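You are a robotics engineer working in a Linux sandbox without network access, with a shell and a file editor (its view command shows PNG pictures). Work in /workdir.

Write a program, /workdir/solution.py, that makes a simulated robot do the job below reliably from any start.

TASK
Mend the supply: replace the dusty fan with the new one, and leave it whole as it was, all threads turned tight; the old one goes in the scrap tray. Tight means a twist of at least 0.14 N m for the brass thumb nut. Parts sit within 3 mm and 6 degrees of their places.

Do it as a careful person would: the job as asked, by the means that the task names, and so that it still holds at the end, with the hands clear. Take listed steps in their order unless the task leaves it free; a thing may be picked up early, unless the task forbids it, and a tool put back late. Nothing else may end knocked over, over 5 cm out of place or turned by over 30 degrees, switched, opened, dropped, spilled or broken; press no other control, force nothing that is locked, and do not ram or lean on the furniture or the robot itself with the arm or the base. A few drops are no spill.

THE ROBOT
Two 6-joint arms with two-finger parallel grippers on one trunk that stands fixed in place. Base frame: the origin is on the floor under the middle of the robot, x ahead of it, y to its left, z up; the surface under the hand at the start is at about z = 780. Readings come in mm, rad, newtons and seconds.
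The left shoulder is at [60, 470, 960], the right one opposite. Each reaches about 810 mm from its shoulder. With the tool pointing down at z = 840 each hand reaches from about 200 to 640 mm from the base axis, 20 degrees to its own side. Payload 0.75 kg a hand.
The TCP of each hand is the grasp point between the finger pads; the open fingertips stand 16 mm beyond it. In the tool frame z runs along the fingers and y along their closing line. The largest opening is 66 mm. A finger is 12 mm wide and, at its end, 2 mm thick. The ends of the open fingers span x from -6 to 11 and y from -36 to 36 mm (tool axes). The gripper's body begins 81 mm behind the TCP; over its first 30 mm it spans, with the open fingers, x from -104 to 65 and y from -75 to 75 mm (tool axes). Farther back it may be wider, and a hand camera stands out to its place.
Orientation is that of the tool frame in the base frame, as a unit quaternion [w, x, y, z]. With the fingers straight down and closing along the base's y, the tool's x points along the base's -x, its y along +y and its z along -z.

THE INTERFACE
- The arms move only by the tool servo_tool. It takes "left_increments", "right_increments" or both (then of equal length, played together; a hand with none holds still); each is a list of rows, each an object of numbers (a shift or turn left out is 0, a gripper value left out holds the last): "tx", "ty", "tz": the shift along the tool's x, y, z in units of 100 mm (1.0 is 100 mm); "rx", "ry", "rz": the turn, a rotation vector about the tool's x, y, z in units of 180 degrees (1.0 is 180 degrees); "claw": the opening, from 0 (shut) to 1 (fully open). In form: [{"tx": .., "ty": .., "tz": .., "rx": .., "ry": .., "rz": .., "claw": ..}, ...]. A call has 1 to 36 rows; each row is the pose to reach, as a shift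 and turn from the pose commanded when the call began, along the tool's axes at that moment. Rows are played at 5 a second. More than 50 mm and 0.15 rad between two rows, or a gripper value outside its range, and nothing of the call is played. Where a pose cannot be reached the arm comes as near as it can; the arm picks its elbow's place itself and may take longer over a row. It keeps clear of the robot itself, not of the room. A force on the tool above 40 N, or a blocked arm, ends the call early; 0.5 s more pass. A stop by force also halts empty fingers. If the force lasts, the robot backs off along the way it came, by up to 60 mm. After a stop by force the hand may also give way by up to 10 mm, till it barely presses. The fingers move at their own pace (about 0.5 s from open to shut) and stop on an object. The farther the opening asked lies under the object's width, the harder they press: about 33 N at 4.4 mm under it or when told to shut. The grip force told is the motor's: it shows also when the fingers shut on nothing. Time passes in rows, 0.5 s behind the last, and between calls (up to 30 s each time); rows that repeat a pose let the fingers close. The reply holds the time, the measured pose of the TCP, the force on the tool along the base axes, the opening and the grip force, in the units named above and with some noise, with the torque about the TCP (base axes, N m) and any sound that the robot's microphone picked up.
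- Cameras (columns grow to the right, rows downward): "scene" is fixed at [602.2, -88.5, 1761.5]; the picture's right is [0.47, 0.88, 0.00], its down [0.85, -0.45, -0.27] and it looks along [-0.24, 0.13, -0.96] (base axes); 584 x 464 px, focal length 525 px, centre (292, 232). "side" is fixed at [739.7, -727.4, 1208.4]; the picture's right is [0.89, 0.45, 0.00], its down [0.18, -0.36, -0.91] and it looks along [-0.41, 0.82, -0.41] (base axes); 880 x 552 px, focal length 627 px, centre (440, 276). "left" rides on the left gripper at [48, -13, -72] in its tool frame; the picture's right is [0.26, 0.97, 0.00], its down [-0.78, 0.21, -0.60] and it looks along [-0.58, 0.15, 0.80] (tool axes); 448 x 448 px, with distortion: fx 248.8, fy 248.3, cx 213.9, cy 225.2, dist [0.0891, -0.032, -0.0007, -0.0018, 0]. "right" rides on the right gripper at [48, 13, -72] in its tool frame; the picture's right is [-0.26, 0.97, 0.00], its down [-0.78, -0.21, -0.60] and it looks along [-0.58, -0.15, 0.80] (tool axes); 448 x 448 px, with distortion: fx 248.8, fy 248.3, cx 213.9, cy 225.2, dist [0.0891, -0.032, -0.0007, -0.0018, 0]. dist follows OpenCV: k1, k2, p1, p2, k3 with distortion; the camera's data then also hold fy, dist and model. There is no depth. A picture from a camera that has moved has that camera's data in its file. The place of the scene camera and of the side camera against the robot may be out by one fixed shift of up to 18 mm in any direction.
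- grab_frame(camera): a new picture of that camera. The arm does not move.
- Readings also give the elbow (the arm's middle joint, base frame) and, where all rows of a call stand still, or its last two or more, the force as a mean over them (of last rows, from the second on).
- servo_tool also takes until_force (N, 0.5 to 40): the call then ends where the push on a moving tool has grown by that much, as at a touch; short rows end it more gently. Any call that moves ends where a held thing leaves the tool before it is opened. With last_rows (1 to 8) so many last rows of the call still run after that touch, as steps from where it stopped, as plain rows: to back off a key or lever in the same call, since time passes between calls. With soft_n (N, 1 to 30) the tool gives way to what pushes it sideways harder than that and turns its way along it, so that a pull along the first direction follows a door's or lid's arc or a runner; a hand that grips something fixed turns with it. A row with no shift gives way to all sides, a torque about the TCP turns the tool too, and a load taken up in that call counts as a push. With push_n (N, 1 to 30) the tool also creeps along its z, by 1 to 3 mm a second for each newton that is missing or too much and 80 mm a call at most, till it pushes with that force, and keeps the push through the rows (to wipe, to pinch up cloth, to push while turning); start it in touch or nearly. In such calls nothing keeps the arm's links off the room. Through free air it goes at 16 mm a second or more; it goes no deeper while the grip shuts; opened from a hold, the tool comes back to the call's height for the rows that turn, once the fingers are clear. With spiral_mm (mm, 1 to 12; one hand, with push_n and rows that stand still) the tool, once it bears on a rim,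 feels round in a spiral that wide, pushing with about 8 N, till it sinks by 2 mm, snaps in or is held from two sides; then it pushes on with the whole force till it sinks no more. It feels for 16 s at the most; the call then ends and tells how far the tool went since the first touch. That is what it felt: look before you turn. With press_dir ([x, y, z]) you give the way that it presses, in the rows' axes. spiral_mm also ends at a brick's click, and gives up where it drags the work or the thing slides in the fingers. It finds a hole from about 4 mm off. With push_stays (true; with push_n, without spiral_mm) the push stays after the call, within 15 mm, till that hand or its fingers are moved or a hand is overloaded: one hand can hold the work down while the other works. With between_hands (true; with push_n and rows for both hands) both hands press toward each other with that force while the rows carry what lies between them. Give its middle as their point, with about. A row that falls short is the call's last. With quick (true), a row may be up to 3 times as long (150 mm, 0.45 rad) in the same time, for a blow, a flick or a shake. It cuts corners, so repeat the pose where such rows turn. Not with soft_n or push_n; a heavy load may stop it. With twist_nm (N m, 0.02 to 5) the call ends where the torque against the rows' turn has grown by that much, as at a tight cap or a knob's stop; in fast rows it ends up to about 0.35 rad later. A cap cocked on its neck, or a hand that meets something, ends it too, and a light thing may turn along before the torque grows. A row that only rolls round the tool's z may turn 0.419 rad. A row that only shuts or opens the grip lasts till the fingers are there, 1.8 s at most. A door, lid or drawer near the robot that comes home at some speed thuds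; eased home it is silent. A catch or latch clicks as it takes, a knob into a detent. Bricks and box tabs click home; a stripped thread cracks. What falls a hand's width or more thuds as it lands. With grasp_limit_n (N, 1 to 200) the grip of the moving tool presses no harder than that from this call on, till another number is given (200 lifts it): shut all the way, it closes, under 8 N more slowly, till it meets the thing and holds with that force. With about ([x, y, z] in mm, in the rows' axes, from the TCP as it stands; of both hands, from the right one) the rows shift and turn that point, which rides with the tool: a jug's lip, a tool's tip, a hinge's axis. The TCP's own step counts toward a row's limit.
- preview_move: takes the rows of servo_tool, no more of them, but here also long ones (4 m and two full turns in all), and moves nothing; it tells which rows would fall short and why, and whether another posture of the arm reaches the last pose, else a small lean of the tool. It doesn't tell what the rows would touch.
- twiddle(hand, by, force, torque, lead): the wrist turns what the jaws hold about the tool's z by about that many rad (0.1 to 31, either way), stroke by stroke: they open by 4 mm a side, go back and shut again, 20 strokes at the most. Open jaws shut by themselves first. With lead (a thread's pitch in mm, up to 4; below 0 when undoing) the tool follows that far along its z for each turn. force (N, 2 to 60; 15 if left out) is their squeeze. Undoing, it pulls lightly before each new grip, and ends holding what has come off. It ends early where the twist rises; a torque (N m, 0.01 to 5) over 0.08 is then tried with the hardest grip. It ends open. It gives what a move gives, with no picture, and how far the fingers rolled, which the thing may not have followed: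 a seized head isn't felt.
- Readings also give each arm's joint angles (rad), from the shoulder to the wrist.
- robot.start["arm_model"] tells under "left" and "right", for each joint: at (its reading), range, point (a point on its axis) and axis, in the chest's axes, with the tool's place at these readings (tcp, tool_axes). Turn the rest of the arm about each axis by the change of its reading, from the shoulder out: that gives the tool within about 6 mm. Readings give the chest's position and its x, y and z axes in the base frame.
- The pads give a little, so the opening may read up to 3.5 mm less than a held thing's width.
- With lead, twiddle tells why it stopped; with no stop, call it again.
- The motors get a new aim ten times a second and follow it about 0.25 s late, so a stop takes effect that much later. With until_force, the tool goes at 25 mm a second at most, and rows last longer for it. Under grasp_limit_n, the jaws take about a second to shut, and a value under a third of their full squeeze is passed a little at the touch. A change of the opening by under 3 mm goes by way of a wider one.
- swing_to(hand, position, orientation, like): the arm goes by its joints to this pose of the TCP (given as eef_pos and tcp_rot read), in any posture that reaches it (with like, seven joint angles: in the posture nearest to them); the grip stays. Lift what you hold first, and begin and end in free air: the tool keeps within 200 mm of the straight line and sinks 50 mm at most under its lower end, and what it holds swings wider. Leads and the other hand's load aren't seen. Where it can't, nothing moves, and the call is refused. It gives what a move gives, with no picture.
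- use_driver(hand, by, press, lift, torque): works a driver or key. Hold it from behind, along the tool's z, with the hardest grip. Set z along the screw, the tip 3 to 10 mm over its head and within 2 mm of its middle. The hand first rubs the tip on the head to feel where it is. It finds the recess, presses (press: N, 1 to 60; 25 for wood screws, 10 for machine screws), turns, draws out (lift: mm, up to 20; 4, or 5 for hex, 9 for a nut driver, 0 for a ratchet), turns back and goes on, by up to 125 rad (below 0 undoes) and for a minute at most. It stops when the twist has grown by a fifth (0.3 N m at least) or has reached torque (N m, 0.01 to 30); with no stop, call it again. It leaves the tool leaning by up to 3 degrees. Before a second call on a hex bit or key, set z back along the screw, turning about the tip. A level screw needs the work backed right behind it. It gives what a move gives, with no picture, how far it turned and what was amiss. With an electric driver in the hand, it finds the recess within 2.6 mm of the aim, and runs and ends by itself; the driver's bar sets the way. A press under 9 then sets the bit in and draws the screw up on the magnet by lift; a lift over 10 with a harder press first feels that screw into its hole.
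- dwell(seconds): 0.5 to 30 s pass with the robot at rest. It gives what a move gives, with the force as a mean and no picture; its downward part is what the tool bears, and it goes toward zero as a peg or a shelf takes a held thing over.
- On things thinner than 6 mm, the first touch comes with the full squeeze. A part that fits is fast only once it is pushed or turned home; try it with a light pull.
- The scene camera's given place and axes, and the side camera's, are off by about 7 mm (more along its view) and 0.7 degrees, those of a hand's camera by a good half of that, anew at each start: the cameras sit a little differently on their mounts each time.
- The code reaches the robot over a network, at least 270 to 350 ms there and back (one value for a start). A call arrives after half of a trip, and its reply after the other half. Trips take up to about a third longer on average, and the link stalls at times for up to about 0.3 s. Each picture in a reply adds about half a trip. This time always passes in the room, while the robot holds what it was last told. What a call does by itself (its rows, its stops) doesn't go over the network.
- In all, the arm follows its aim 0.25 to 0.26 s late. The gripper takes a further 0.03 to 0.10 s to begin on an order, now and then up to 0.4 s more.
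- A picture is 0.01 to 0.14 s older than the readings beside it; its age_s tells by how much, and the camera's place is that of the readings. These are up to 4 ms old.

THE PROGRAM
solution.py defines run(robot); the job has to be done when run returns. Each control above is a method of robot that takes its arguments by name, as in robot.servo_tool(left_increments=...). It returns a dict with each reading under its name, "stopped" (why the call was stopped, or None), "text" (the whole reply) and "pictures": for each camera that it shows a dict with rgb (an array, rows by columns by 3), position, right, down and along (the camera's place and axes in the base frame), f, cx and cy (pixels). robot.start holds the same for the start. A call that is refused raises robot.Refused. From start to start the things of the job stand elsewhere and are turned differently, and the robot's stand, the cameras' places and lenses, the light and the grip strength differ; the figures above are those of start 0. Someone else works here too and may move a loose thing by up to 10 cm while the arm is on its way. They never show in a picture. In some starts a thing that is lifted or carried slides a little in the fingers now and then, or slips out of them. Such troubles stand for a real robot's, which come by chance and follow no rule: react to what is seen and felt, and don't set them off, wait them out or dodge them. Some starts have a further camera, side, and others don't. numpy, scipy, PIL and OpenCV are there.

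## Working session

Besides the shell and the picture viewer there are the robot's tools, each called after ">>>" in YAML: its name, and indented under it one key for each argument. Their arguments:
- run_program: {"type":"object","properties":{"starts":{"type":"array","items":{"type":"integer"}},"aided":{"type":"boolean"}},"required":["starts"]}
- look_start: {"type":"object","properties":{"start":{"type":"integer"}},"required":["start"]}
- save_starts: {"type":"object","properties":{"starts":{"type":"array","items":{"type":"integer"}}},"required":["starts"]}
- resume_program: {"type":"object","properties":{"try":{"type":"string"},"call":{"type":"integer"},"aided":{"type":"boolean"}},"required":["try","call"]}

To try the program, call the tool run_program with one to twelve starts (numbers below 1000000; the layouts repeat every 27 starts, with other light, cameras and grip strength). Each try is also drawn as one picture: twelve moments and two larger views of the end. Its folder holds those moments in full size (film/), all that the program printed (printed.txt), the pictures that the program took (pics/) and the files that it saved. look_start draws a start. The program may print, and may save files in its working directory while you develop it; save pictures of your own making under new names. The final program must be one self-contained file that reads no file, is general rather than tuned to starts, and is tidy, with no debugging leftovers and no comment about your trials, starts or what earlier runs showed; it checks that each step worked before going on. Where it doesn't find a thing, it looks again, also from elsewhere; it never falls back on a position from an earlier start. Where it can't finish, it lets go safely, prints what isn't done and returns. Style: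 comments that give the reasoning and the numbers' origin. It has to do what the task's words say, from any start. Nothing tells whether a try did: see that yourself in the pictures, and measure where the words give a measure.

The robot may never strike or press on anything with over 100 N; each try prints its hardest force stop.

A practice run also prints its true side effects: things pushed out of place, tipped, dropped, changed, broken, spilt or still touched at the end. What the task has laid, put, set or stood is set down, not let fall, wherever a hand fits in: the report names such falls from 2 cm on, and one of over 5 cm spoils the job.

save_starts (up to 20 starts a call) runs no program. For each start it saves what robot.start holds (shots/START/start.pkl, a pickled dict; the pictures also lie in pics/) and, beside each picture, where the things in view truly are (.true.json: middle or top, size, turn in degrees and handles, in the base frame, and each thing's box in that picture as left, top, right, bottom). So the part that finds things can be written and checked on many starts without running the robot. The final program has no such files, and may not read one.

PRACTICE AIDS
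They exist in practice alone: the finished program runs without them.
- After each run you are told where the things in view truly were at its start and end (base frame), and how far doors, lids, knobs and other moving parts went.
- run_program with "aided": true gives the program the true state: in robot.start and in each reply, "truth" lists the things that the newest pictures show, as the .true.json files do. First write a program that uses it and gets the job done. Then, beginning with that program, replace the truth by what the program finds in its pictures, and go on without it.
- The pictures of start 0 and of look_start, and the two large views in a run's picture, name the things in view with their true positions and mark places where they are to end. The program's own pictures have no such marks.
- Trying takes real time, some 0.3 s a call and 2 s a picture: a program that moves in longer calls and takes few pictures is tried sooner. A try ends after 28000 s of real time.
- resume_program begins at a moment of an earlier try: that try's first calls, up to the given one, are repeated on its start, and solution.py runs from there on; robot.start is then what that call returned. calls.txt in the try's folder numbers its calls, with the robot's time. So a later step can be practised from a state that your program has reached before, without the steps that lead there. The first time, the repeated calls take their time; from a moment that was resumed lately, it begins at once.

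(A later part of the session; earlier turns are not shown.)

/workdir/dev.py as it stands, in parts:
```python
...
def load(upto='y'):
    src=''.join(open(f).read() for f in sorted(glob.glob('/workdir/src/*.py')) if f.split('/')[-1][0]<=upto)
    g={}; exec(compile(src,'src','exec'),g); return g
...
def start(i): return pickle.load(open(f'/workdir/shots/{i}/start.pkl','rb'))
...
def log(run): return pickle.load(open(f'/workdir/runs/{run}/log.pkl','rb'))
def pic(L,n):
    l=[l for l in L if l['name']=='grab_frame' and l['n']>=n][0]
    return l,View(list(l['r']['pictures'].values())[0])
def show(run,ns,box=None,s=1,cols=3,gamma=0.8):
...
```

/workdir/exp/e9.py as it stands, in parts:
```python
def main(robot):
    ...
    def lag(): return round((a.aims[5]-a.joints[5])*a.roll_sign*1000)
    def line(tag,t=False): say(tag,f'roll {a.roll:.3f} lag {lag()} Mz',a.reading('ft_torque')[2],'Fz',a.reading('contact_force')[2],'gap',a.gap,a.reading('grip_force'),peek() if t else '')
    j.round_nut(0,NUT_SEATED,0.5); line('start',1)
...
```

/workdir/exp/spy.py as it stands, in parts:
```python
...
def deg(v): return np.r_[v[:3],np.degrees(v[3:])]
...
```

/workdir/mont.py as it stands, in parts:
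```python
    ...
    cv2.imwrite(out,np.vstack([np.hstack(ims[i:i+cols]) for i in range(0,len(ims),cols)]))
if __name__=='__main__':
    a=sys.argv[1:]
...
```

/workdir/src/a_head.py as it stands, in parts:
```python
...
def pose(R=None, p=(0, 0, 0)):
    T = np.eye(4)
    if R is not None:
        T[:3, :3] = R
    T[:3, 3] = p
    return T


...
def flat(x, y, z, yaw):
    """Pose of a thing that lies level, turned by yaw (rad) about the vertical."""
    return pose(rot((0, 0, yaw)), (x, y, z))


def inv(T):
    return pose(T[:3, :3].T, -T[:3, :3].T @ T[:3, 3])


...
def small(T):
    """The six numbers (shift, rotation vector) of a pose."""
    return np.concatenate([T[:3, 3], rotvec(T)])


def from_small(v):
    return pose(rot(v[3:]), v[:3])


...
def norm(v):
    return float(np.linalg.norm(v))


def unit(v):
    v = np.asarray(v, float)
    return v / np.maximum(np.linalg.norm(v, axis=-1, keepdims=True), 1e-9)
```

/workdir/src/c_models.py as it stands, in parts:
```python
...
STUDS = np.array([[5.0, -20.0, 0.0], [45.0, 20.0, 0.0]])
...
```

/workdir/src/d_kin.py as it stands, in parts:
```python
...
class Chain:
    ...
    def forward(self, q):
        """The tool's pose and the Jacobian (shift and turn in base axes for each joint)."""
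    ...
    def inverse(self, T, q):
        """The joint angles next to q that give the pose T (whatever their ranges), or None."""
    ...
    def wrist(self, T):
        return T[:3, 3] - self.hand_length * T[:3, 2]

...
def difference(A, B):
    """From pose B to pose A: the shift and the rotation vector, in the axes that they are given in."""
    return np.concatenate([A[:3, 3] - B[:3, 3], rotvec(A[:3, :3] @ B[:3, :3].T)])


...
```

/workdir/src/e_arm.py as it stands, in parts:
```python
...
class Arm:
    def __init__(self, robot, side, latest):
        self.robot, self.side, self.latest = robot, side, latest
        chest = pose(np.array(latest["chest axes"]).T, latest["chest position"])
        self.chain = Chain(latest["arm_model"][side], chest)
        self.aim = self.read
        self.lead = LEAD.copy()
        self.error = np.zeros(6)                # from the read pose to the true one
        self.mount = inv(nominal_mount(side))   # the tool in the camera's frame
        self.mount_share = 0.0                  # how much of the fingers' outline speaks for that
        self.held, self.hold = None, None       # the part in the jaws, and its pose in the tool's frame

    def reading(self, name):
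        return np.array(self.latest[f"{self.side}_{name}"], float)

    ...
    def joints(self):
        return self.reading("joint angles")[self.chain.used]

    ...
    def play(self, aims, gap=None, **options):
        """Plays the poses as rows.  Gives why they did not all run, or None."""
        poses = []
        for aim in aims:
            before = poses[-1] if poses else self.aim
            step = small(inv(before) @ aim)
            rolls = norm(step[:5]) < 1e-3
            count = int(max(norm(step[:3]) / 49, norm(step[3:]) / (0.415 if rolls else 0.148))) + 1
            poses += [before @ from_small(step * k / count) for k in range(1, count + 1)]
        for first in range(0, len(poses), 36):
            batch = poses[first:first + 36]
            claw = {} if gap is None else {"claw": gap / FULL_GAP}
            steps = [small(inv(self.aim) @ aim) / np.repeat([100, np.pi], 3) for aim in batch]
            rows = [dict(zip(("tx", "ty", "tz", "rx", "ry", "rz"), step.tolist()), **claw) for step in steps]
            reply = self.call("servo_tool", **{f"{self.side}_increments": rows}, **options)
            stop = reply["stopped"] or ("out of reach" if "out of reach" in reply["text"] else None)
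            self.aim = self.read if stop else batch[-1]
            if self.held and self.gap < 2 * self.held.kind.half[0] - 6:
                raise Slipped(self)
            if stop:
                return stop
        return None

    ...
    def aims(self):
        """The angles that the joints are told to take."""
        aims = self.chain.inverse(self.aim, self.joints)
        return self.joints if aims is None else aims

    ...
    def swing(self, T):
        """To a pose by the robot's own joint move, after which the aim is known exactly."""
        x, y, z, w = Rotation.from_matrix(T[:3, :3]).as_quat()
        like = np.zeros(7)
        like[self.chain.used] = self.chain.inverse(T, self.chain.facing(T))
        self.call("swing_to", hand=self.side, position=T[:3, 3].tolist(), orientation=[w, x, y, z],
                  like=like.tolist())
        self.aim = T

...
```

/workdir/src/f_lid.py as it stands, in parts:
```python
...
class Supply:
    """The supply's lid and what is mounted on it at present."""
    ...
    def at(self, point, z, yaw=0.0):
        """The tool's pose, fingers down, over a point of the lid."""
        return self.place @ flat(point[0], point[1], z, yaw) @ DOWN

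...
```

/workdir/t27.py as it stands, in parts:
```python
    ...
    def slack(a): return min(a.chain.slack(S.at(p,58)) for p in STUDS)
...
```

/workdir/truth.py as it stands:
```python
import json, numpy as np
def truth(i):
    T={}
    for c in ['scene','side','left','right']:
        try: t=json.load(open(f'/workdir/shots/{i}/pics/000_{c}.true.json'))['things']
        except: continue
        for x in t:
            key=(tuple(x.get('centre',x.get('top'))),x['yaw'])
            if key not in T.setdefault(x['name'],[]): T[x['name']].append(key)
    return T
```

```bash
cd /workdir && cat > t29.py <<'EOF'
# replay aims from a spy log, print per-call joints vs aims
import sys
from dev import *
def replay(run, idx):
    L=log(run); S=start(idx); latest=dict(S)
    arms={s:Arm(None,s,latest) for s in ('left','right')}
    out=[]
    for l in L:
        r=l['r']; kw=l['kw']
        if l['name']=='grab_frame': continue
        before={s:arms[s].joints.copy() for s in arms}
        latest.update({k:v for k,v in r.items() if k!='pictures'})
        if l['name']=='swing_to':
            a=arms[kw['hand']]; w,x,y,z=kw['orientation']; a.aim=pose(Rotation.from_quat([x,y,z,w]).as_matrix(),kw['position'])
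        elif l['name']=='servo_tool':
            s='left' if 'left_increments' in kw else 'right'; a=arms[s]; rows=kw[s+'_increments']
            P=[a.aim@from_small(np.array([row[k] for k in ('tx','ty','tz','rx','ry','rz')])*np.repeat([100,np.pi],3)) for row in rows]
            stop=r['stopped'] or ('out of reach' in r['text'])
            a.aim=a.read if stop else P[-1]
            q=a.joints
            lead=a.chain.inverse(P[-2] if len(P)>1 else P[-1],q)
            out.append(dict(n=l['n'],s=s,before=before[s],q=q.copy(),aim=a.aims.copy(),lead=lead,rows=len(rows),slack=a.chain.slack(a.read),stop=stop,read=a.read,fk=a.chain.forward(q)[0],P=P,arm=a,F=a.reading('contact_force')))
        elif 'hand' in kw: a=arms[kw['hand']]; a.aim=a.read
    return out
if __name__=='__main__':
    np.set_printoptions(precision=0,suppress=True,linewidth=200,floatmode='fixed',sign=' ')
    o=replay(sys.argv[1],int(sys.argv[2]))
    lo,hi=int(sys.argv[3]),int(sys.argv[4])
    f=lambda v:' '.join(f'{x:5.0f}' for x in v)
    for e in o:
        if lo<=e['n']<=hi:
            print(f"{e['n']:3d} {e['s'][0]} r{e['rows']:2d} sl{e['slack']:4.0f} dq",f((e['q']-e['before'])*1000),'| lead-q',f((e['lead']-e['q'])*1000) if e['lead'] is not None else None,'| q3',round(e['q'][2],3), 'read-fk',f(difference(e['read'],e['fk'])[:3]),e['stop'] or '')
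EOF
python t29.py 011_start0 0 0 40; echo; python t29.py 011_start3 3 0 60
```

```text
  4 r r 4 sl 245 dq     0    -3     2    -4    -2  -825 | lead-q    -1    -9    -1     2    -2   270 | q3 2.061 read-fk    -0     0    -1 
  5 r r18 sl  72 dq   853   878  -881     0     2  -663 | lead-q     1    -0    -6    -1    -8     1 | q3 1.18 read-fk     0     0    -0 
  7 r r 4 sl  66 dq    19    33   -44    21    28    12 | lead-q     2    -2   -17     4     1     5 | q3 1.136 read-fk     0     0    -0 
  8 r r 8 sl  65 dq     0     0    -5     4     1  1892 | lead-q     2   -12   -13     1     1     2 | q3 1.131 read-fk    -1     0    -0 
 10 r r 6 sl  74 dq     7    21    59   -18   -80     8 | lead-q    -0   -11    -3    -0    -2    -1 | q3 1.19 read-fk    -0    -0    -0 
 12 r r 5 sl  78 dq     0     9    33     2   -52    -3 | lead-q    -6    -1    -3     3    -4    -5 | q3 1.223 read-fk     0    -0     0 
 14 r r 4 sl  78 dq    -1    -2     2     2   -14    -4 | lead-q    -3   -32    -5     1    -4    -1 | q3 1.225 read-fk     1    -0     0 
 16 r r 4 sl  79 dq     0     0     0     3    -4     0 | lead-q    -4   -35    -5    -2    -2    -3 | q3 1.225 read-fk     1    -0     0 
 18 r r 4 sl  79 dq    -4    -2     4    -2    -1    -1 | lead-q    -4   -36    -9     0     7    -6 | q3 1.229 read-fk    -0     0    -0 
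 20 r r 4 sl  80 dq    -2    -9     7     0    -9    -4 | lead-q    -1   -31   -16     0     6    -1 | q3 1.236 read-fk     0     0    -0 
 22 r r 4 sl  80 dq     0     0     0     0    10     2 | lead-q     4   -13   -16     0    -1     3 | q3 1.236 read-fk    -0     1     0 
 24 r r 4 sl  80 dq     4    -1    -2    -1    -3     3 | lead-q     2   -15   -14     1    -5     1 | q3 1.234 read-fk    -0     0    -0 
 27 r r 6 sl  80 dq    -2     0     0     1    -2  -993 | lead-q     4   -16   -14    -0    -3    -9 | q3 1.234 read-fk    -0     0    -0 
 29 r r 2 sl  80 dq     0     0     0     0     2    -3 | lead-q     4     2   -14    -0    -5    -6 | q3 1.234 read-fk     0     0    -0 
 30 r r 3 sl  80 dq     0     1     0     0     0    31 | lead-q     4     1   -14    -0    -5    13 | q3 1.234 read-fk     0     1     0 
 31 r r 3 sl  80 dq     0     0    -2     0     0    53 | lead-q     4     1   -12    -0    -5     9 | q3 1.232 read-fk    -0     0    -0 
 32 r r 3 sl  80 dq     0     0     0     0     2    52 | lead-q     4     1   -12    -0    -7     7 | q3 1.232 read-fk    -0     0    -0 
 33 r r 3 sl  79 dq     0     0     0     0     0    51 | lead-q     4     1   -12    -0    -7     6 | q3 1.232 read-fk    -0     0    -1 
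 34 r r 3 sl  79 dq     0     0    -2     0     0    50 | lead-q     4     1   -10    -0    -7     6 | q3 1.23 read-fk    -0     0    -1 
 35 r r 3 sl  79 dq     0     2     0     0     0    46 | lead-q     4    -1   -10    -0    -7    10 | q3 1.23 read-fk    -0     0    -0 
 36 r r 3 sl  79 dq     0     2    -3     0     3    52 | lead-q     4    -3    -7    -0   -10     8 | q3 1.227 read-fk    -0     0     0 
 37 r r 3 sl  78 dq     0     2    -4     0     5    52 | lead-q     4    -5    -3    -0   -15     6 | q3 1.223 read-fk    -1     0    -0 
 38 r r 3 sl  78 dq     0     0     0     0    -1    44 | lead-q     4    -5    -3    -0   -14    12 | q3 1.223 read-fk    -1     0    -0 
 39 r r 3 sl  79 dq     2     0     0     0     0    51 | lead-q     2    -5    -3    -0   -14    11 | q3 1.223 read-fk     0    -0    -0 
 40 r r 3 sl  79 dq     0    -4     7     0    -6    54 | lead-q     2    -1   -10     0    -8     7 | q3 1.23 read-fk     0     0    -0 

  4 l r19 sl   3 dq   652  1314 -1683    -5   290   -80 | lead-q     1   -13    13    -0   -18    -2 | q3 0.38 read-fk    -0    -0    -1 
  6 l r 5 sl  28 dq   -10  -211   419    39  -173   -14 | lead-q    -5   -41     3     5    -1    -3 | q3 0.799 read-fk    -0     0     0 
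  7 l r 4 sl  29 dq    -2     0    13     1    -7     2 | lead-q    -3   -12   -10     4     6     0 | q3 0.812 read-fk    -0     0     1 
  9 l r 5 sl  39 dq    -3   -14   101    -3   -94    -9 | lead-q    -1   -42    -3    -2    -1     3 | q3 0.913 read-fk     0     0     0 
 11 l r 5 sl  38 dq     0    28    -7     3   -16   -11 | lead-q    -1    -5    -5     2    -7     7 | q3 0.906 read-fk    -0     1    -0 
 13 l r 4 sl  38 dq     1     0     0     2   -10     4 | lead-q     3   -33    -5     0     1    -0 | q3 0.906 read-fk    -0     0     0 
 15 l r 4 sl  38 dq    -1     0    -2     0    14    -4 | lead-q    -3   -36    -3     0    -4    -1 | q3 0.904 read-fk     0     1     0 
 17 l r 4 sl  38 dq    -2    -2     4     2   -11    -5 | lead-q    -1   -37    -7    -2     2     4 | q3 0.908 read-fk    -0     0    -1 
 19 l r 4 sl  38 dq     0     0     0    -4    -2     7 | lead-q    -0   -41    -7     2     5    -3 | q3 0.908 read-fk    -0     0    -0 
 21 l r 4 sl  38 dq     2    -2    -2     4     7     0 | lead-q     1   -42    -5    -2    -2     3 | q3 0.906 read-fk     1     1    -0 
 23 l r 3 sl  38 dq     0     0     0    -2     0     2 | lead-q     1   -21    -5     0    -2     1 | q3 0.906 read-fk     0     0    -0 
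 24 l r14 sl  63 dq     1  -117   213    -2  -103    -7 | lead-q    -5   -38     6     3     4     2 | q3 1.119 read-fk    -0     0    -0 
 25 l r 3 sl  64 dq    -1     0     5     0    11     3 | lead-q    -4   -21     1     3    -7    -1 | q3 1.124 read-fk     0    -0    -0 
 26 l r 7 sl  53 dq     0   -35   -89     2   122     7 | lead-q    -4   -44    -2     0     0     1 | q3 1.035 read-fk    -0     0    -1 
 27 l r 4 sl  34 dq    14    96  -175   -12    63   112 | lead-q    -0   -10     5    -0    -6    -2 | q3 0.86 read-fk    -0     0    -1 
 29 l r 4 sl  30 dq   -13    25   -34    10    12   -12 | lead-q    -2   -18    14     1   -15    -2 | q3 0.826 read-fk    -0    -0     0 
 30 l r 5 sl  31 dq     0     2    15     0   -14  -583 | lead-q    -2   -23    -1     1    -1    -3 | q3 0.841 read-fk    -0    -0     1 
 32 l r 5 sl  35 dq     0    14    40    -8   -44     2 | lead-q     4   -13     9     0    -9     5 | q3 0.881 read-fk    -0     0    -0 
 34 l r 6 sl  41 dq     0    14    51     1   -57     1 | lead-q     3   -14    -1     5    -7     3 | q3 0.932 read-fk    -0    -0     0 
 36 l r 5 sl  45 dq     2   -27    38    -3   -39     4 | lead-q     2   -38   -11    -1     4     3 | q3 0.97 read-fk     0     0    -0 
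 38 l r 4 sl  45 dq     2    -7     0    -2   -15     3 | lead-q     1   -40   -11     1     0     0 | q3 0.97 read-fk     0     1    -1 
 41 l r 6 sl  45 dq     0     0    -1    -2     1   981 | lead-q     1   -21   -10     3    -1     8 | q3 0.969 read-fk    -0     0    -0 
 43 l r 2 sl  44 dq     0     6   -11     0    11     7 | lead-q     1    -7     1     3   -12     1 | q3 0.958 read-fk    -0     0    -0 
 44 l r 3 sl  44 dq    -2     0     0     4     0   -45 | lead-q     3    -7     1    -1   -12    -4 | q3 0.958 read-fk    -0     0    -0 
 45 l r 3 sl  44 dq     0     1    -2     0     0   -49 | lead-q     3    -8     3    -1   -12    -5 | q3 0.956 read-fk    -1     0    -0 
 46 l r 3 sl  44 dq     0     0     0    -2     0   -45 | lead-q     3    -8     3     1   -12   -10 | q3 0.956 read-fk    -1    -0    -0 
 47 l r 3 sl  44 dq     0     0     0     0     0   -51 | lead-q     3    -8     3     1   -12    -9 | q3 0.956 read-fk    -1    -0    -0 
 48 l r 3 sl  43 dq     0     0     0     2     0   -49 | lead-q     3    -8     3    -1   -12   -10 | q3 0.956 read-fk    -0     0    -0 
 49 l r 3 sl  44 dq     0     0     2     0     0   -51 | lead-q     3    -8     1    -1   -12    -9 | q3 0.958 read-fk    -0    -0     0 
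 50 l r 3 sl  43 dq     0     0     0     0     0   -47 | lead-q     3    -8     1    -1   -12   -12 | q3 0.958 read-fk    -0    -0     0 
 51 l r 3 sl  44 dq     0     0     0     0     0   -57 | lead-q     3    -8     1    -1   -12    -5 | q3 0.958 read-fk    -0    -0     0 
 52 l r 3 sl  44 dq     2     0     0     0     0   -44 | lead-q     1    -8     1    -1   -12   -11 | q3 0.958 read-fk     1     1     0 
 53 l r 3 sl  44 dq     0    -1     0     0    -2   -56 | lead-q     1    -7     1    -1   -10    -5 | q3 0.958 read-fk     0     1    -0 
 54 l r 3 sl  44 dq     0     0     0     0     0   -45 | lead-q     1    -7     1    -1   -10   -10 | q3 0.958 read-fk     0     1    -0 
 55 l r 3 sl  44 dq    -2     0     0     0     0   -51 | lead-q     3    -7     1    -1   -10    -9 | q3 0.958 read-fk    -1     0    -0 
 56 l r 3 sl  44 dq     2     0     0     0     0   -47 | lead-q     1    -7     1    -1   -10   -12 | q3 0.958 read-fk     0     1    -0 
 57 l r 3 sl  44 dq     0     0     0     0     0   -50 | lead-q     1    -7     1    -1   -10   -12 | q3 0.958 read-fk     0     1    -0 
 59 l r 3 sl  44 dq     0     0     0     0     0   -51 | lead-q     1    -7     1    -1   -10   -11 | q3 0.958 read-fk     0     1    -0 
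 60 l r 3 sl  44 dq     0     0     0     0     0   -51 | lead-q     1    -7     1    -1   -10   -10 | q3 0.958 read-fk     0     1    -0 
```

```bash
cd /workdir && cat > t30.py <<'EOF'
from t29 import *
import matplotlib; matplotlib.use('Agg')
EOF
python -c "import matplotlib; print(matplotlib.__version__)"; cat > t30.py <<'EOF'
from t29 import *
np.set_printoptions(precision=0,suppress=True,linewidth=200)
for idx in (0,3,6,7):
    o=replay(f'011_start{idx}',idx)
    print('start',idx)
    for e in o:
        if e['lead'] is None or e['rows']<4 or e['stop']: continue
        a=e['arm']; P=e['P']
        if norm(small(inv(P[-2])@P[-3]))>1e-6: continue
        if norm(small(inv(P[-2])@P[-1]))<1e-6: continue
        dq=(e['q']-e['before'])*1000
        if max(abs(dq[1]),abs(dq[2]))<12: continue
        r=norm((a.chain.wrist(e['read'])-a.chain.shoulder)[:2])
        L=(e['lead']-e['q'])*1000
        f=lambda v:' '.join(f'{x:5.0f}' for x in v)
        print(f"{e['n']:3d} {e['s'][0]} r{e['rows']:2d} sl{e['slack']:4.0f} reach {r:4.0f} dq",f(dq[:5]),'| L',f(L[:5]))
EOF
python t30.py
```

```text
start 0
  5 r r18 sl  72 reach  510 dq   853   878  -881     0     2 | L     1    -0    -6    -1    -8
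  7 r r 4 sl  66 reach  517 dq    19    33   -44    21    28 | L     2    -2   -17     4     1
 10 r r 6 sl  74 reach  516 dq     7    21    59   -18   -80 | L    -0   -11    -3    -0    -2
 12 r r 5 sl  78 reach  515 dq     0     9    33     2   -52 | L    -6    -1    -3     3    -4
137 r r 4 sl  78 reach  513 dq     0   -12     1     2     0 | L    -1   -22    -1     2     3
148 r r 7 sl  67 reach  514 dq     0   -45   -83     2   120 | L     4   -21    -6    -1     6
149 r r 6 sl 108 reach  471 dq   -80  -154   268    -4  -111 | L     8   -23     2    -4     3
152 r r 6 sl 117 reach  469 dq    10    18    51    -2   -67 | L     3    17    -3    -2    -1
154 r r 7 sl 120 reach  472 dq     2    35    14     6   -47 | L     2     9     7    -2    -3
164 r r 7 sl 106 reach  472 dq     0   -47   -60    -2   101 | L     1   -20    -9    -2     2
165 r r16 sl 244 reach  258 dq  -826  -766   660    14   112 | L    11    -6   -16   -16     4
166 l r16 sl  20 reach  565 dq   338  1155 -1350    -3   202 | L     5    -6    -9     0    -1
167 l r 4 sl  23 reach  565 dq     4    -1    33     0   -35 | L     0   -37   -12     7     9
169 l r 5 sl  18 reach  567 dq     0    15   -65     0    68 | L     1    -9    -6     6    -1
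170 l r 4 sl  19 reach  566 dq   -14    -7    14    27    14 | L     1   -41     8     4    -6
171 l r 7 sl  34 reach  563 dq     2     7   164     0  -176 | L     4     3    -9     4    -5
173 l r 7 sl  36 reach  566 dq    -7    56    28    13   -80 | L     1    -7     1     3    -4
175 l r 7 sl  37 reach  568 dq     1    37    12     0   -46 | L     5   -11     8     4    -9
177 l r 4 sl  40 reach  565 dq     0   -11    21     0   -19 | L     4   -24   -13     4     7
184 l r11 sl  33 reach  567 dq    -2   -40   -53    -8   105 | L     1   -48    -1     4     0
185 l r10 sl  17 reach  568 dq     0   -33  -199     1   246 | L     1    -3   -12     3     0
186 l r15 sl  92 reach  490 dq   620  -356   651    20  -335 | L     1    -2   -27    -0    13
187 l r 8 sl 109 reach  491 dq    -4   100   100     5  -194 | L    -2   -12    -3     4     3
189 l r 8 sl 113 reach  491 dq     4    54    28     5   -83 | L     1   -10    -1     4    -0
193 l r 8 sl 111 reach  489 dq     0   -65   -18    -7    92 | L     4   -33   -19     1     7
start 3
  4 l r19 sl   3 reach  582 dq   652  1314 -1683    -5   290 | L     1   -13    13    -0   -18
  6 l r 5 sl  28 reach  557 dq   -10  -211   419    39  -173 | L    -5   -41     3     5    -1
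  9 l r 5 sl  39 reach  553 dq    -3   -14   101    -3   -94 | L    -1   -42    -3    -2    -1
 11 l r 5 sl  38 reach  556 dq     0    28    -7     3   -16 | L    -1    -5    -5     2    -7
 24 l r14 sl  63 reach  530 dq     1  -117   213    -2  -103 | L    -5   -38     6     3     4
 26 l r 7 sl  53 reach  530 dq     0   -35   -89     2   122 | L    -4   -44    -2     0     0
 27 l r 4 sl  34 reach  550 dq    14    96  -175   -12    63 | L    -0   -10     5    -0    -6
 29 l r 4 sl  30 reach  555 dq   -13    25   -34    10    12 | L    -2   -18    14     1   -15
 32 l r 5 sl  35 reach  555 dq     0    14    40    -8   -44 | L     4   -13     9     0    -9
 34 l r 6 sl  41 reach  555 dq     0    14    51     1   -57 | L     3   -14    -1     5    -7
 36 l r 5 sl  45 reach  550 dq     2   -27    38    -3   -39 | L     2   -38   -11    -1     4
 99 l r 4 sl  43 reach  551 dq     2    17    -9     2    11 | L     3   -15     3     0    -9
103 l r 4 sl  45 reach  548 dq     2   -16     2     2    -4 | L     2   -35   -10     0     3
122 l r 5 sl  41 reach  552 dq    -5    26   -32    12    40 | L    -3    12    -1     3    -1
162 l r 7 sl  31 reach  550 dq     2   -40   -96    -5   120 | L    -1   -14    -9     1     4
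163 l r 6 sl   2 reach  583 dq    64   269  -466   -12   138 | L     0   -10    26     1   -14
166 l r 6 sl   3 reach  588 dq     0    28    19    10   -19 | L     5    -8    37     5   -20
168 l r 7 sl   2 reach  591 dq     2    32   -28    -2     5 | L     3    -3    62     7   -33
170 l r 4 sl   2 reach  593 dq     2    19    -5     2    30 | L     2     3    67     5   -34
172 l r 5 sl   3 reach  593 dq    -5   -21    45     4   -75 | L    -1   -48    23     1   -10
174 l r 4 sl   3 reach  590 dq     0   -26    13     0    14 | L     5   -16    10     1    -3
176 l r 4 sl   2 reach  592 dq     1    31   -58     0    38 | L     6   -11    68     1   -42
180 l r 4 sl   1 reach  593 dq     2    12   -33     0    49 | L     3   -52    96     3   -41
182 l r 5 sl   3 reach  592 dq    -6   -31    75     7   -89 | L     0   -48    21    -2    -9
190 l r 4 sl   2 reach  591 dq    -2   -21    16     2   -26 | L    -3   -34    40     3   -15
194 l r 5 sl   2 reach  592 dq     0    14     7     0   -14 | L     3   -47    41     0   -15
200 l r 4 sl   1 reach  593 dq    -2    21   -47     0    23 | L     1   -37    86    -2   -47
202 l r 4 sl   2 reach  593 dq     0    -9    31     0    -4 | L     1   -26    55    -2   -26
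204 l r 4 sl   3 reach  592 dq     0   -12    27    -4   -21 | L     2   -22    28     2   -15
start 6
  4 l r17 sl  66 reach  517 dq   761   905  -923    -3    12 | L    -2    -4    -9     1    -1
  6 l r 5 sl  85 reach  500 dq    59   -57   129   -46   -28 | L     3   -39    -3    -2    -2
  9 l r 5 sl  92 reach  498 dq    -3    17    43     9   -71 | L    -2    -9     2    -2    -5
 11 l r 6 sl  97 reach  497 dq     0    16    34    -7   -51 | L    -4    -4    -1     1    -7
121 l r 7 sl  87 reach  492 dq     0   -59   -70    -2   120 | L    -0   -17    -6     1     1
122 l r 6 sl  36 reach  547 dq   -45   235  -398   -11   178 | L     0     8    -5    -1     3
125 l r 7 sl  39 reach  550 dq     7    24    39     7   -51 | L     4     8     7     0    -4
127 l r 8 sl  45 reach  549 dq    -2     5    55    -3   -66 | L     5    12     2    -3    -1
143 l r 4 sl  46 reach  547 dq    -5   -16     3     2     0 | L     2   -18    -5    -0     0
151 l r 7 sl  35 reach  547 dq     0   -35  -101     4   124 | L    -1   -13     1     0    -2
153 l r12 sl  60 reach  523 dq  -311  -104   211    -7  -101 | L    -3    14     2    -9    -2
156 l r 4 sl  57 reach  524 dq     0    -8   -28     0    28 | L    -1   -20     2   -11    -1
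157 l r 5 sl  54 reach  528 dq    -8    17   -19    14    22 | L    -1     7     5    -7    -5
158 l r 7 sl  68 reach  527 dq     0    44   107    -5  -153 | L    -1    11    12   -10    -6
160 l r 8 sl  73 reach  528 dq    -4    50    38    17   -84 | L    -3    13     9   -13    -6
162 l r 8 sl  76 reach  528 dq    -2    39    16    -7   -52 | L    -1    12     8   -11    -6
169 l r11 sl  71 reach  528 dq     2   -68   -37    12    98 | L    -4   -22    -4    -7     2
170 l r10 sl  53 reach  529 dq    -4   -70  -136    14   199 | L    -1   -24     6   -10    -4
171 l r 8 sl  55 reach  528 dq  -213     2    12   -23     4 | L     1     7    -3   -16     2
172 l r 9 sl  71 reach  529 dq     7    77   127     0  -206 | L     2     3     8   -17     1
174 l r 9 sl  75 reach  528 dq    -5    47    28     6   -77 | L    -3     8     8   -20    -3
180 l r 8 sl  71 reach  529 dq     5   -61   -30     2    84 | L     1   -21    -7   -18     5
start 7
  4 l r18 sl  27 reach  557 dq   705  1099 -1278    -5   175 | L    -1     2   -12    -0    -4
  6 l r 5 sl  44 reach  542 dq    23   -78   177    11     5 | L    -2   -42    -2     1    -1
  9 l r 5 sl  52 reach  538 dq    -7    -4    68    -9   -82 | L    -2   -36    -3    -1    -1
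 11 l r 6 sl  58 reach  538 dq    -2    20    42     7   -59 | L    -0   -10    -3    -1    -3
 20 l r13 sl  77 reach  516 dq     9   -86   153     5   -81 | L    -5   -34     9    -1     8
 22 l r 7 sl  64 reach  518 dq     2   -33   -97     0   145 | L     1   -45     9    -1   -14
 23 l r12 sl  46 reach  537 dq   -21    82  -143    -8    68 | L    -5   -10     0    -1   -10
 25 l r 4 sl  62 reach  521 dq    33   -68   127     8   -58 | L    -4   -31   -12    -2     2
 28 l r 6 sl  71 reach  518 dq   -10    12    67     7   -80 | L    -2    -4    -7    -1    -4
 30 l r 6 sl  78 reach  516 dq     0    14    41    -5   -63 | L    -2    -0   -11    -0     2
148 l r 7 sl  64 reach  516 dq    -5   -56   -73    -1   116 | L    -1   -16   -13    -0     3
149 l r 6 sl   7 reach  575 dq    24   333  -611    -6   272 | L    -1     5    25     1    -9
152 l r 7 sl  10 reach  579 dq     0     7    63     2   -65 | L     5     1    30     3   -18
154 l r 7 sl  18 reach  575 dq     0   -28   113    -5   -94 | L     5   -21    -4     1     3
158 l r 4 sl  18 reach  577 dq     0     5    14     0   -11 | L     5    13    -8     1     5
160 l r 4 sl  18 reach  575 dq     3   -16     2     2     0 | L     3   -20   -10    -1     5
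174 l r 7 sl   8 reach  578 dq     2    28  -172    -1   158 | L     4    -1    -6    -0     7
175 l r11 sl  39 reach  551 dq  -339  -183   412   457  -530 | L     1    19   -20    -4     9
176 l r 5 sl  43 reach  552 dq     4    19    40    10   -54 | L     5    16   -11    -4     5
178 l r 6 sl  40 reach  548 dq     0   -38   -28   -10    57 | L     5    -6   -29    -6    12
179 l r 5 sl  18 reach  573 dq    33   145  -236    52    81 | L    -0    21   -27    -2    19
180 l r 8 sl  28 reach  574 dq    -7    61   114    28  -145 | L    -1     4     8    -1     2
182 l r 9 sl  19 reach  572 dq    -3   -68  -107   -28   150 | L     3    -9   -34    -4    16
184 l r12 sl  17 reach  575 dq     0    26   -33    13    21 | L     3    15   -18    -4     9
185 l r 8 sl  28 reach  575 dq     3    46   145    26  -163 | L     2    13   -10    -1     7
187 l r 7 sl  16 reach  589 dq    28   122  -154   -19    25 | L     4    13   -12    -5     5
189 l r 8 sl   7 reach  599 dq    19   110  -161   -18    31 | L     3    12     1     1     2Traceback (most recent call last):
  File "<string>", line 1, in <module>
    import matplotlib; print(matplotlib.__version__)
    ^^^^^^^^^^^^^^^^^
ModuleNotFoundError: No module named 'matplotlib'
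```

```bash
cd /workdir && cat > t31.py <<'EOF'
from t29 import *
np.set_printoptions(precision=1,suppress=True,linewidth=200)
idx=int(sys.argv[1]); o=replay(f'011_start{idx}',idx)
for e in o:
    if int(sys.argv[2])<=e['n']<=int(sys.argv[3]):
        a=e['arm']; P=e['P']; A=P[-2] if len(P)>1 else P[-1]
        print(e['n'],e['rows'],f"slack read {e['slack']:.1f} aim {a.chain.slack(A):.1f} last {a.chain.slack(P[-1]):.1f} bend {e['q'][2]-a.chain.straight:.3f}",'read-aim',deg(difference(e['read'],A)),'F',e['F'],e['stop'] or '')
EOF
python t31.py 3 160 204; grep -n "" runs/011_start3/printed.txt | sed -n 1,50p | cut -c1-170
```

```text
161 3 slack read 40.7 aim 40.7 last 40.7 bend 0.736 read-aim [-1.3  0.5 -5.3  0.4  0.6  0.6] F [-0.9  1.2 -2.1] 
162 7 slack read 30.8 aim 29.9 last 29.9 bend 0.640 read-aim [ -0.7   1.7 -11.1   0.8   0.9   0.8] F [-11.7  10.7  -3.1] 
163 6 slack read 2.4 aim 3.1 last 3.1 bend 0.174 read-aim [ 0.8  0.1  1.4 -0.  -0.   0.5] F [ 13.5 -12.7  -0.6] 
164 5 slack read 2.2 aim 3.1 last 3.1 bend 0.153 read-aim [ 1.   0.1  3.9 -0.1 -0.2  0.4] F [-11.6  11.9  -1.3] 
166 6 slack read 2.5 aim 3.3 last 3.3 bend 0.172 read-aim [ 3.5  1.7  5.3 -0.1 -0.5  0.6] F [-3.6  3.6 -3.7] 
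168 7 slack read 1.9 aim 3.3 last 3.3 bend 0.144 read-aim [ 4.6 -0.4 17.2 -0.9 -1.3  0.7] F [-9.9 10.6 -0.1] 
170 4 slack read 1.9 aim 3.3 last 3.3 bend 0.139 read-aim [ 5.  -2.2 21.8 -1.4 -1.6  0.7] F [-8.9  9.9  2.2] 
172 5 slack read 2.6 aim 3.3 last 3.3 bend 0.184 read-aim [ -1.7   1.2 -22.8   1.5   1.5   0.5] F [ 13.5 -15.3  -1.5] 
174 4 slack read 3.2 aim 3.3 last 3.3 bend 0.197 read-aim [ 1.9  2.5 -6.4  0.4  0.4  0.6] F [-2.3  2.9  2.9] 
176 4 slack read 1.5 aim 3.3 last 3.3 bend 0.139 read-aim [ 3.9  0.9 13.6 -0.5 -0.6  1. ] F [-10.5   9.1   0.2] 
178 5 slack read 1.9 aim 3.3 last 3.3 bend 0.144 read-aim [  1.7   2.4 -15.    1.2   0.9   0.8] F [ 6.8 -5.9 -1. ] 
180 4 slack read 1.1 aim 3.3 last 3.3 bend 0.111 read-aim [ 4.1 -0.4 -2.3  0.  -0.2  0.5] F [-6.7  6.5  4.9] 
182 5 slack read 3.1 aim 3.3 last 3.3 bend 0.186 read-aim [ -1.5   1.6 -23.3   1.4   1.6   0.6] F [ 14.8 -16.   -3.2] 
184 5 slack read 2.7 aim 3.3 last 3.3 bend 0.176 read-aim [ 1.7  3.4 -9.5  0.9  0.7  1. ] F [ 6.2 -6.   0.7] 
186 5 slack read 2.2 aim 3.3 last 3.3 bend 0.167 read-aim [ 1.5  2.5 -3.2  0.6  0.4  0.6] F [ 11.3 -11.3   4.9] 
188 3 slack read 1.6 aim 3.3 last 3.3 bend 0.151 read-aim [ 3.1  0.9  4.4 -0.  -0.2  0.7] F [-11.5  11.   -0.7] 
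190 4 slack read 2.2 aim 3.3 last 3.3 bend 0.167 read-aim [-0.2 -1.4 -7.3  0.4  0.4  0.5] F [-8.8 10.2 -0.1] 
192 5 slack read 2.3 aim 3.2 last 3.2 bend 0.158 read-aim [ 1.5  1.6 -4.2  0.4  0.4  0.8] F [-11.7  12.2  -0.7] 
194 5 slack read 2.5 aim 3.2 last 3.2 bend 0.165 read-aim [  1.3   1.2 -16.3   0.8   1.    0.7] F [10.1 -9.9  0.2] 
196 4 slack read 2.3 aim 3.2 last 3.2 bend 0.167 read-aim [-1.1 -0.4 -7.7  0.5  0.7  0.5] F [-4.6  3.6  1.4] 
198 4 slack read 2.3 aim 3.2 last 3.2 bend 0.167 read-aim [ 0.1 -0.9  2.3 -0.1  0.   0.6] F [ 0.6 -0.5  2.2] 
200 4 slack read 1.2 aim 3.2 last 3.2 bend 0.120 read-aim [ 1.1 -1.1  3.7 -0.1  0.   0.5] F [-6.9  6.6  0.9] 
202 4 slack read 2.4 aim 3.2 last 3.2 bend 0.151 read-aim [ 1.5 -0.6  0.6 -0.2 -0.1  0.4] F [-10.8  10.5   6.2] 
204 4 slack read 2.8 aim 3.2 last 3.2 bend 0.178 read-aim [ 0.8  1.  -4.2  0.3  0.3  0.8] F [ 10.4 -10.6   8.2] 
1:   0    0.0  survey 
2:   3    4.3    visit_supply  L 66.0
3:   4   11.2      move l [499.  66. 922.] miss [-2.5  0.8 -5.3 -2.2 -2.6 -0.1] slack 3
4:   5   11.2      lid 0.92 tcp [ 6.6 10.4 85.4] tilt 2.6 at [493.  79.] -128 err [-1.3  3.1  0.2]
5:   5   11.2  draw_near 
6:   5   11.2    round_nut  0.0 27.0 0.0
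7:   6   14.2      move l [474.  87. 920.] miss [-1.3  0.2 -8.   0.5  0.4 -0.1] slack 28
8:   7   15.8      rolled 0.00 gap 31.9 M [-0.08 -0.22 -0.03]
9:   8   15.8      lid 0.92 tcp [  6.4 -19.5  79.1] tilt 1.5 at [492.  82.] -127 err [-0.4  3.3  0.6]
10:   9   18.1      move l [473.  90. 897.] miss [ -1.1   2.6 -10.5   0.8   0.7  -0.2] slack 39
11:  10   18.1      lid 0.90 tcp [  3.9 -23.7  56.2] tilt 0.3 at [493.  81.] -127 err [-0.7  2.8  0. ]
12:  11   20.4      move l [474.  89. 878.] miss [-0.9  1.6 -5.2  0.4  0.6 -0.5] slack 38
13:  12   20.4      lid 0.88 tcp [  4.2 -21.3  42.7] tilt 0.4 at [493.  81.] -127 err [-0.3  2.6 -0.2]
14:  13   22.7      correct [ 0.6 -1.5  3.3 -0.2 -0.4  0. ]
15:  14   22.7      lid 0.92 tcp [  6.  -19.1  43.4] tilt 0.8 at [493.  82.] -127 err [0.2 3.  0.7]
16:  15   24.8      correct [-0.1  1.3  2.6 -0.1 -0.8  0. ]
17:  16   24.8      lid 0.88 tcp [  4.8 -21.7  43.3] tilt 0.5 at [493.  81.] -127 err [-0.6  2.7 -0.2]
18:  17   26.9      correct [ 1.2 -1.2  2.7 -0.2 -0.4  0. ]
19:  18   26.9      lid 0.87 tcp [  4.8 -20.4  42.6] tilt 0.2 at [493.  81.] -127 err [-0.5  2.7 -0.2]
20:  19   29.0      correct [ 0.2 -0.4  3.4  0.1 -0.2  0. ]
21:  20   29.0      lid 0.88 tcp [  4.3 -20.3  42.8] tilt 0.1 at [493.  81.] -127 err [-0.8  2.7 -0. ]
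22:  21   31.1      correct [-0.2 -0.7  3.2  0.1 -0.1 -0. ]
23:  22   31.1      lid 0.91 tcp [  4.8 -20.4  45. ] tilt 1.0 at [493.  81.] -127 err [0.1 2.9 0.6]
24:  22   31.1      aligned True
25:  24   36.7    move l [454. 107. 875.] miss [ 0.3 -0.9  1.4 -0.1 -0.3 -0.3] slack 63
26:  25   38.1    visit_supply  L
27:  26   40.4      move l [453. 109. 920.] miss [-0.1 -0.4 -0.8  0.   0.1  0.2] slack 53
28:  27   42.0      move l [467.  89. 922.] miss [-0.3 -0.6 -2.5  0.4  0.1  0.2] slack 34
29:  28   42.0      lid 0.93 tcp [  9.8 -23.9  89.3] tilt 0.7 at [491.  82.] -127 err [-0.1  3.3  0.5]
30:  28   42.0  round_nut  0.0 27.0 0.5
31:  29   44.9    move l [472.  90. 920.] miss [ 0.2 -0.6 -3.5  0.4  0.6  0. ] slack 30
32:  30   46.8    rolled 0.50 gap 31.7 M [0.09 0.27 0.04]
33:  31   46.8    lid 0.90 tcp [  5.3 -20.9  81.4] tilt 0.5 at [492.  81.] -127 err [-0.3  2.9  0.4]
34:  32   49.1    move l [473.  89. 897.] miss [-0.7  2.8 -6.4  0.9  0.7  0.1] slack 35
35:  33   49.1    lid 0.88 tcp [  3.5 -22.2  61.1] tilt 1.1 at [492.  81.] -127 err [0.2 2.9 0.4]
36:  34   51.7    move l [473.  89. 878.] miss [-2.7  3.4 -8.8  1.   1.   0.2] slack 41
37:  35   51.7    lid 0.91 tcp [  4.4 -23.9  38.8] tilt 2.1 at [492.  82.] -127 err [0.3 3.2 1. ]
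38:  36   54.0    move l [473.  90. 876.] miss [-2.2  3.  -4.1  0.5  0.4  0.1] slack 45
39:  37   54.0    lid 0.91 tcp [  4.1 -23.9  41.9] tilt 0.6 at [493.  82.] -127 err [0.3 3.2 0.9]
40:  38   56.4    correct [ 2.6 -3.1  4.1 -0.5 -0.2  0. ]
41:  39   56.4    lid 0.88 tcp [  4.7 -20.3  45.7] tilt 1.3 at [492.  82.] -127 err [0.2 3.  0.4]
42:  39   56.4    aligned True
43:  40   56.4  start roll 0.489 lag 0 Mz -0.03 Fz -2.9 gap 31.7 0.1 [('upply', [493.0, 83.0, 822.0], -131.0, 0), ('b nut', [475.0, 92.0, 864.0], -130.0, 0), ('b nut', [4
44:  41   59.6  rolled -0.49 gap 18.8 M [ 0.31  0.15 -0.08]
45:  42   59.6  loose roll -0.492 lag -8 Mz -0.08 Fz 0.0 gap 18.8 33.3 [('upply', [493.0, 83.0, 822.0], -131.0, 0), ('b nut', [475.0, 92.0, 864.0], -73.0, 0), ('b nut', [
46:  44   62.8  step roll -0.454 lag 4 Mz 0.03 Fz 5.8 gap 18.8 33.3 
47:  45   64.2  step roll -0.405 lag 5 Mz 0.02 Fz 5.0 gap 18.8 32.8 
48:  46   65.6  step roll -0.360 lag 10 Mz 0.06 Fz 10.2 gap 18.8 33.0 
49:  47   67.1  step roll -0.309 lag 9 Mz 0.02 Fz 7.6 gap 18.8 32.7 
50:  48   68.5  step roll -0.260 lag 10 Mz 0.06 Fz 6.5 gap 18.8 32.8 
```

```bash
cd /workdir && cat > t32.py <<'EOF'
from dev import *
for run,s,ns in (('011_start3','left',range(21,29)),('011_start7','left',range(17,26))):
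    L=log(run)
    for l in L:
        if l['n'] in ns:
            r=l['r']
            if l['name']=='grab_frame': print(l['n'],[(t['name'][-6:],t.get('centre'),t['yaw']) for t in r['truth'] if 'supply' in t['name'] or 'nut' in t['name']])
            else:
                rows=l['kw'][s+'_increments']
                print(l['n'],len(rows),rows[-1].get('claw'),r[s+'_eef_pos'],r[s+'_finger_gap'],r[s+'_grip_force'],r[s+'_contact_force'])
EOF
python t32.py; cat shots/3/pics/*scene.true.json | head -c 1500
```

```text
21 4 None [473.8, 89.8, 874.9] 31.9 0.1 [5.7, -5.2, 0.5]
22 [('supply', [493.0, 83.0, 822.0], -131.0), ('mb nut', [475.0, 92.0, 864.0], -131.0), ('mb nut', [478.0, 36.0, 864.0], -131.0)]
23 3 0.0 [473.6, 89.7, 874.9] 18.6 33.2 [-0.9, 2.7, -0.1]
24 14 None [454.8, 106.1, 876.3] 18.6 32.9 [10.2, -9.7, 3.0]
25 3 0.48484848484848486 [452.6, 108.7, 874.7] 31.7 0.1 [-5.4, 4.5, -0.9]
26 7 None [452.5, 108.3, 919.1] 31.7 0.0 [9.9, -9.3, 1.8]
27 4 None [466.2, 88.5, 919.4] 31.7 0.0 [-6.9, 6.9, -2.7]
28 [('supply', [493.0, 83.0, 822.0], -131.0), ('mb nut', [475.0, 92.0, 864.0], -130.0), ('mb nut', [478.0, 36.0, 864.0], -131.0)]
17 4 None [418.1, 92.1, 875.1] 32.0 0.0 [4.7, -5.5, 0.7]
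18 [('supply', [433.0, 80.0, 822.0], -95.0), ('mb nut', [413.0, 77.0, 864.0], -95.0), ('mb nut', [449.0, 33.0, 864.0], -95.0)]
19 3 0.0 [417.9, 92.0, 875.1] 18.3 32.9 [-1.9, 2.5, -0.3]
20 13 None [400.7, 102.3, 875.0] 18.3 33.8 [9.3, -10.5, 3.8]
21 3 0.48484848484848486 [399.6, 104.9, 873.5] 32.2 0.1 [2.2, -1.3, 1.8]
22 7 None [399.4, 104.6, 919.8] 32.2 0.0 [-3.3, 4.5, -2.6]
23 12 None [420.5, 100.9, 919.1] 32.2 0.1 [-4.6, 6.4, -4.1]
24 [('supply', [417.0, 86.0, 822.0], -103.0), ('mb nut', [396.0, 86.0, 864.0], -96.0), ('mb nut', [426.0, 38.0, 864.0], -103.0)]
25 4 None [395.6, 99.8, 916.8] 32.2 0.1 [4.0, -4.4, 1.7]
{"time_s": 0.0, "things": [{"name": "power supply", "centre": [493.0, 83.0, 822.0], "size": [150.0, 86.0, 85.0], "yaw": -131.0, "tilt": 0, "foot_top_z": [780.0, 865.0], "box": [291, 220, 376, 279]}, {"name": "new fan", "centre": [662.0, 143.0, 790.0], "size": [50.0, 50.0, 20.0], "yaw": -126.0, "tilt": 0, "foot_top_z": [780.0, 800.0], "box": [402, 268, 438, 301]}, {"name": "fan guard", "centre": [476.0, 64.0, 853.0], "size": [50.0, 50.0, 7.0], "yaw": -131.0, "tilt": 0, "foot_top_z": [850.0, 857.0], "box": [305, 229, 337, 257]}, {"name": "brass thumb nut", "centre": [475.0, 92.0, 864.0], "size": [20.0, 20.0, 14.0], "yaw": -131.0, "tilt": 0, "foot_top_z": [857.0, 871.0], "box": [325, 223, 336, 235]}, {"name": "brass thumb nut", "centre": [478.0, 36.0, 864.0], "size": [20.0, 20.0, 14.0], "yaw": -131.0, "tilt": 0, "foot_top_z": [857.0, 871.0], "box": [306, 247, 317, 259]}, {"name": "dusty fan", "centre": [476.0, 64.0, 840.0], "size": [50.0, 50.0, 20.0], "yaw": -131.0, "tilt": 0, "foot_top_z": [830.0, 850.0], "box": [305, 232, 336, 261]}, {"name": "scrap", "top": [549.0, -157.0, 784.0], "size": [124.0, 104.0], "yaw": -115.0}, {"name": "scrap tray", "centre": [549.0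, -157.0, 794.0], "size": [130.0, 110.0, 28.0], "yaw": -115.0, "tilt": 0, "foot_top_z": [780.0, 808.0], "box": [227, 324, 316, 411]}]}
```

```bash
cd /workdir && cat truth.py; cat > t33.py <<'EOF'
from dev import *
import json
for i in range(27):
    S=start(i); arms=[Arm(None,s,dict(S)) for s in ('left','right')]
    T=json.load(open(f'shots/{i}/pics/000_scene.true.json'))['things'] if True else None
    t=[x for x in T if x['name']=='power supply'][0]
    P=flat(t['centre'][0],t['centre'][1],830,np.radians(t['yaw'])); sp=Supply(P)
    sl=[[a.chain.slack(sp.at(s,z)) for s in STUDS] for a in arms for z in (58,)]
    k=int(np.argmax([min(s) for s in sl])); a=arms[k]
    way=unit((a.chain.shoulder-P[:3,3])*[1,1,0]); 
    print(i,a.side[0],np.round(sl[k]),'other',np.round(sl[1-k]),'way in lid',np.round(np.degrees(np.arctan2(*(P[:3,:3].T@way)[1::-1]))),t['centre'][:2])
EOF
ls shots/0/pics; python t33.py; grep -rn "test key" runs/*/*.txt | head -3
```

```text
import json, numpy as np
def truth(i):
    T={}
    for c in ['scene','side','left','right']:
        try: t=json.load(open(f'/workdir/shots/{i}/pics/000_{c}.true.json'))['things']
        except: continue
        for x in t:
            key=(tuple(x.get('centre',x.get('top'))),x['yaw'])
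            if key not in T.setdefault(x['name'],[]): T[x['name']].append(key)
    return T
000_left.json
000_left.png
000_left.true.json
000_right.json
000_right.png
000_right.true.json
000_scene.json
000_scene.png
000_scene.true.json
000_side.json
000_side.png
000_side.true.json
0 r [ 75. 118.] other [  2. -47.] way in lid 7.0 [368.0, -54.0]
1 r [-0. 40.] other [-31. -76.] way in lid 2.0 [464.0, -31.0]
2 l [105.  53.] other [-120.  -91.] way in lid -112.0 [441.0, 145.0]
3 l [ 31. -10.] other [-105.  -63.] way in lid -91.0 [493.0, 83.0]
4 r [38. 67.] other [ 17. -37.] way in lid -12.0 [392.0, -16.0]
5 r [-2. 19.] other [-21. -76.] way in lid -21.0 [460.0, -15.0]
6 l [97. 47.] other [-39. -45.] way in lid -158.0 [383.0, 95.0]
7 l [63.  7.] other [-57. -43.] way in lid -131.0 [433.0, 80.0]
8 r [27. 46.] other [ -73. -128.] way in lid -24.0 [476.0, -70.0]
9 l [108.  55.] other [-97. -74.] way in lid -121.0 [422.0, 132.0]
10 r [47. 84.] other [51. -2.] way in lid -3.0 [349.0, -3.0]
11 r [84. 61.] other [-42. -84.] way in lid -67.0 [396.0, -65.0]
12 l [70. 27.] other [-74. -29.] way in lid -93.0 [437.0, 83.0]
13 r [ 93. 129.] other [ 24. -31.] way in lid -3.0 [329.0, -46.0]
14 r [27.  8.] other [ -9. -55.] way in lid -62.0 [421.0, -10.0]
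15 r [81. 29.] other [-40. -42.] way in lid -114.0 [382.0, -55.0]
16 l [56. 44.] other [-77. -21.] way in lid -56.0 [441.0, 68.0]
17 r [37. 72.] other [-121. -166.] way in lid -4.0 [498.0, -120.0]
18 r [158. 106.] other [-126. -130.] way in lid -114.0 [377.0, -158.0]
19 r [85. 51.] other [-102. -141.] way in lid -80.0 [440.0, -107.0]
20 r [53. 93.] other [59.  6.] way in lid 2.0 [335.0, -3.0]
21 l [74. 33.] other [-49.  -0.] way in lid -91.0 [412.0, 66.0]
22 r [81. 68.] other [ 19. -24.] way in lid -55.0 [344.0, -24.0]
23 r [12. 65.] other [ 19. -13.] way in lid 29.0 [406.0, -12.0]
24 r [116. 124.] other [-162. -218.] way in lid -35.0 [459.0, -188.0]
25 l [42. 15.] other [-111.  -60.] way in lid -73.0 [484.0, 90.0]
26 l [67. 13.] other [-81. -57.] way in lid -118.0 [448.0, 96.0]
```

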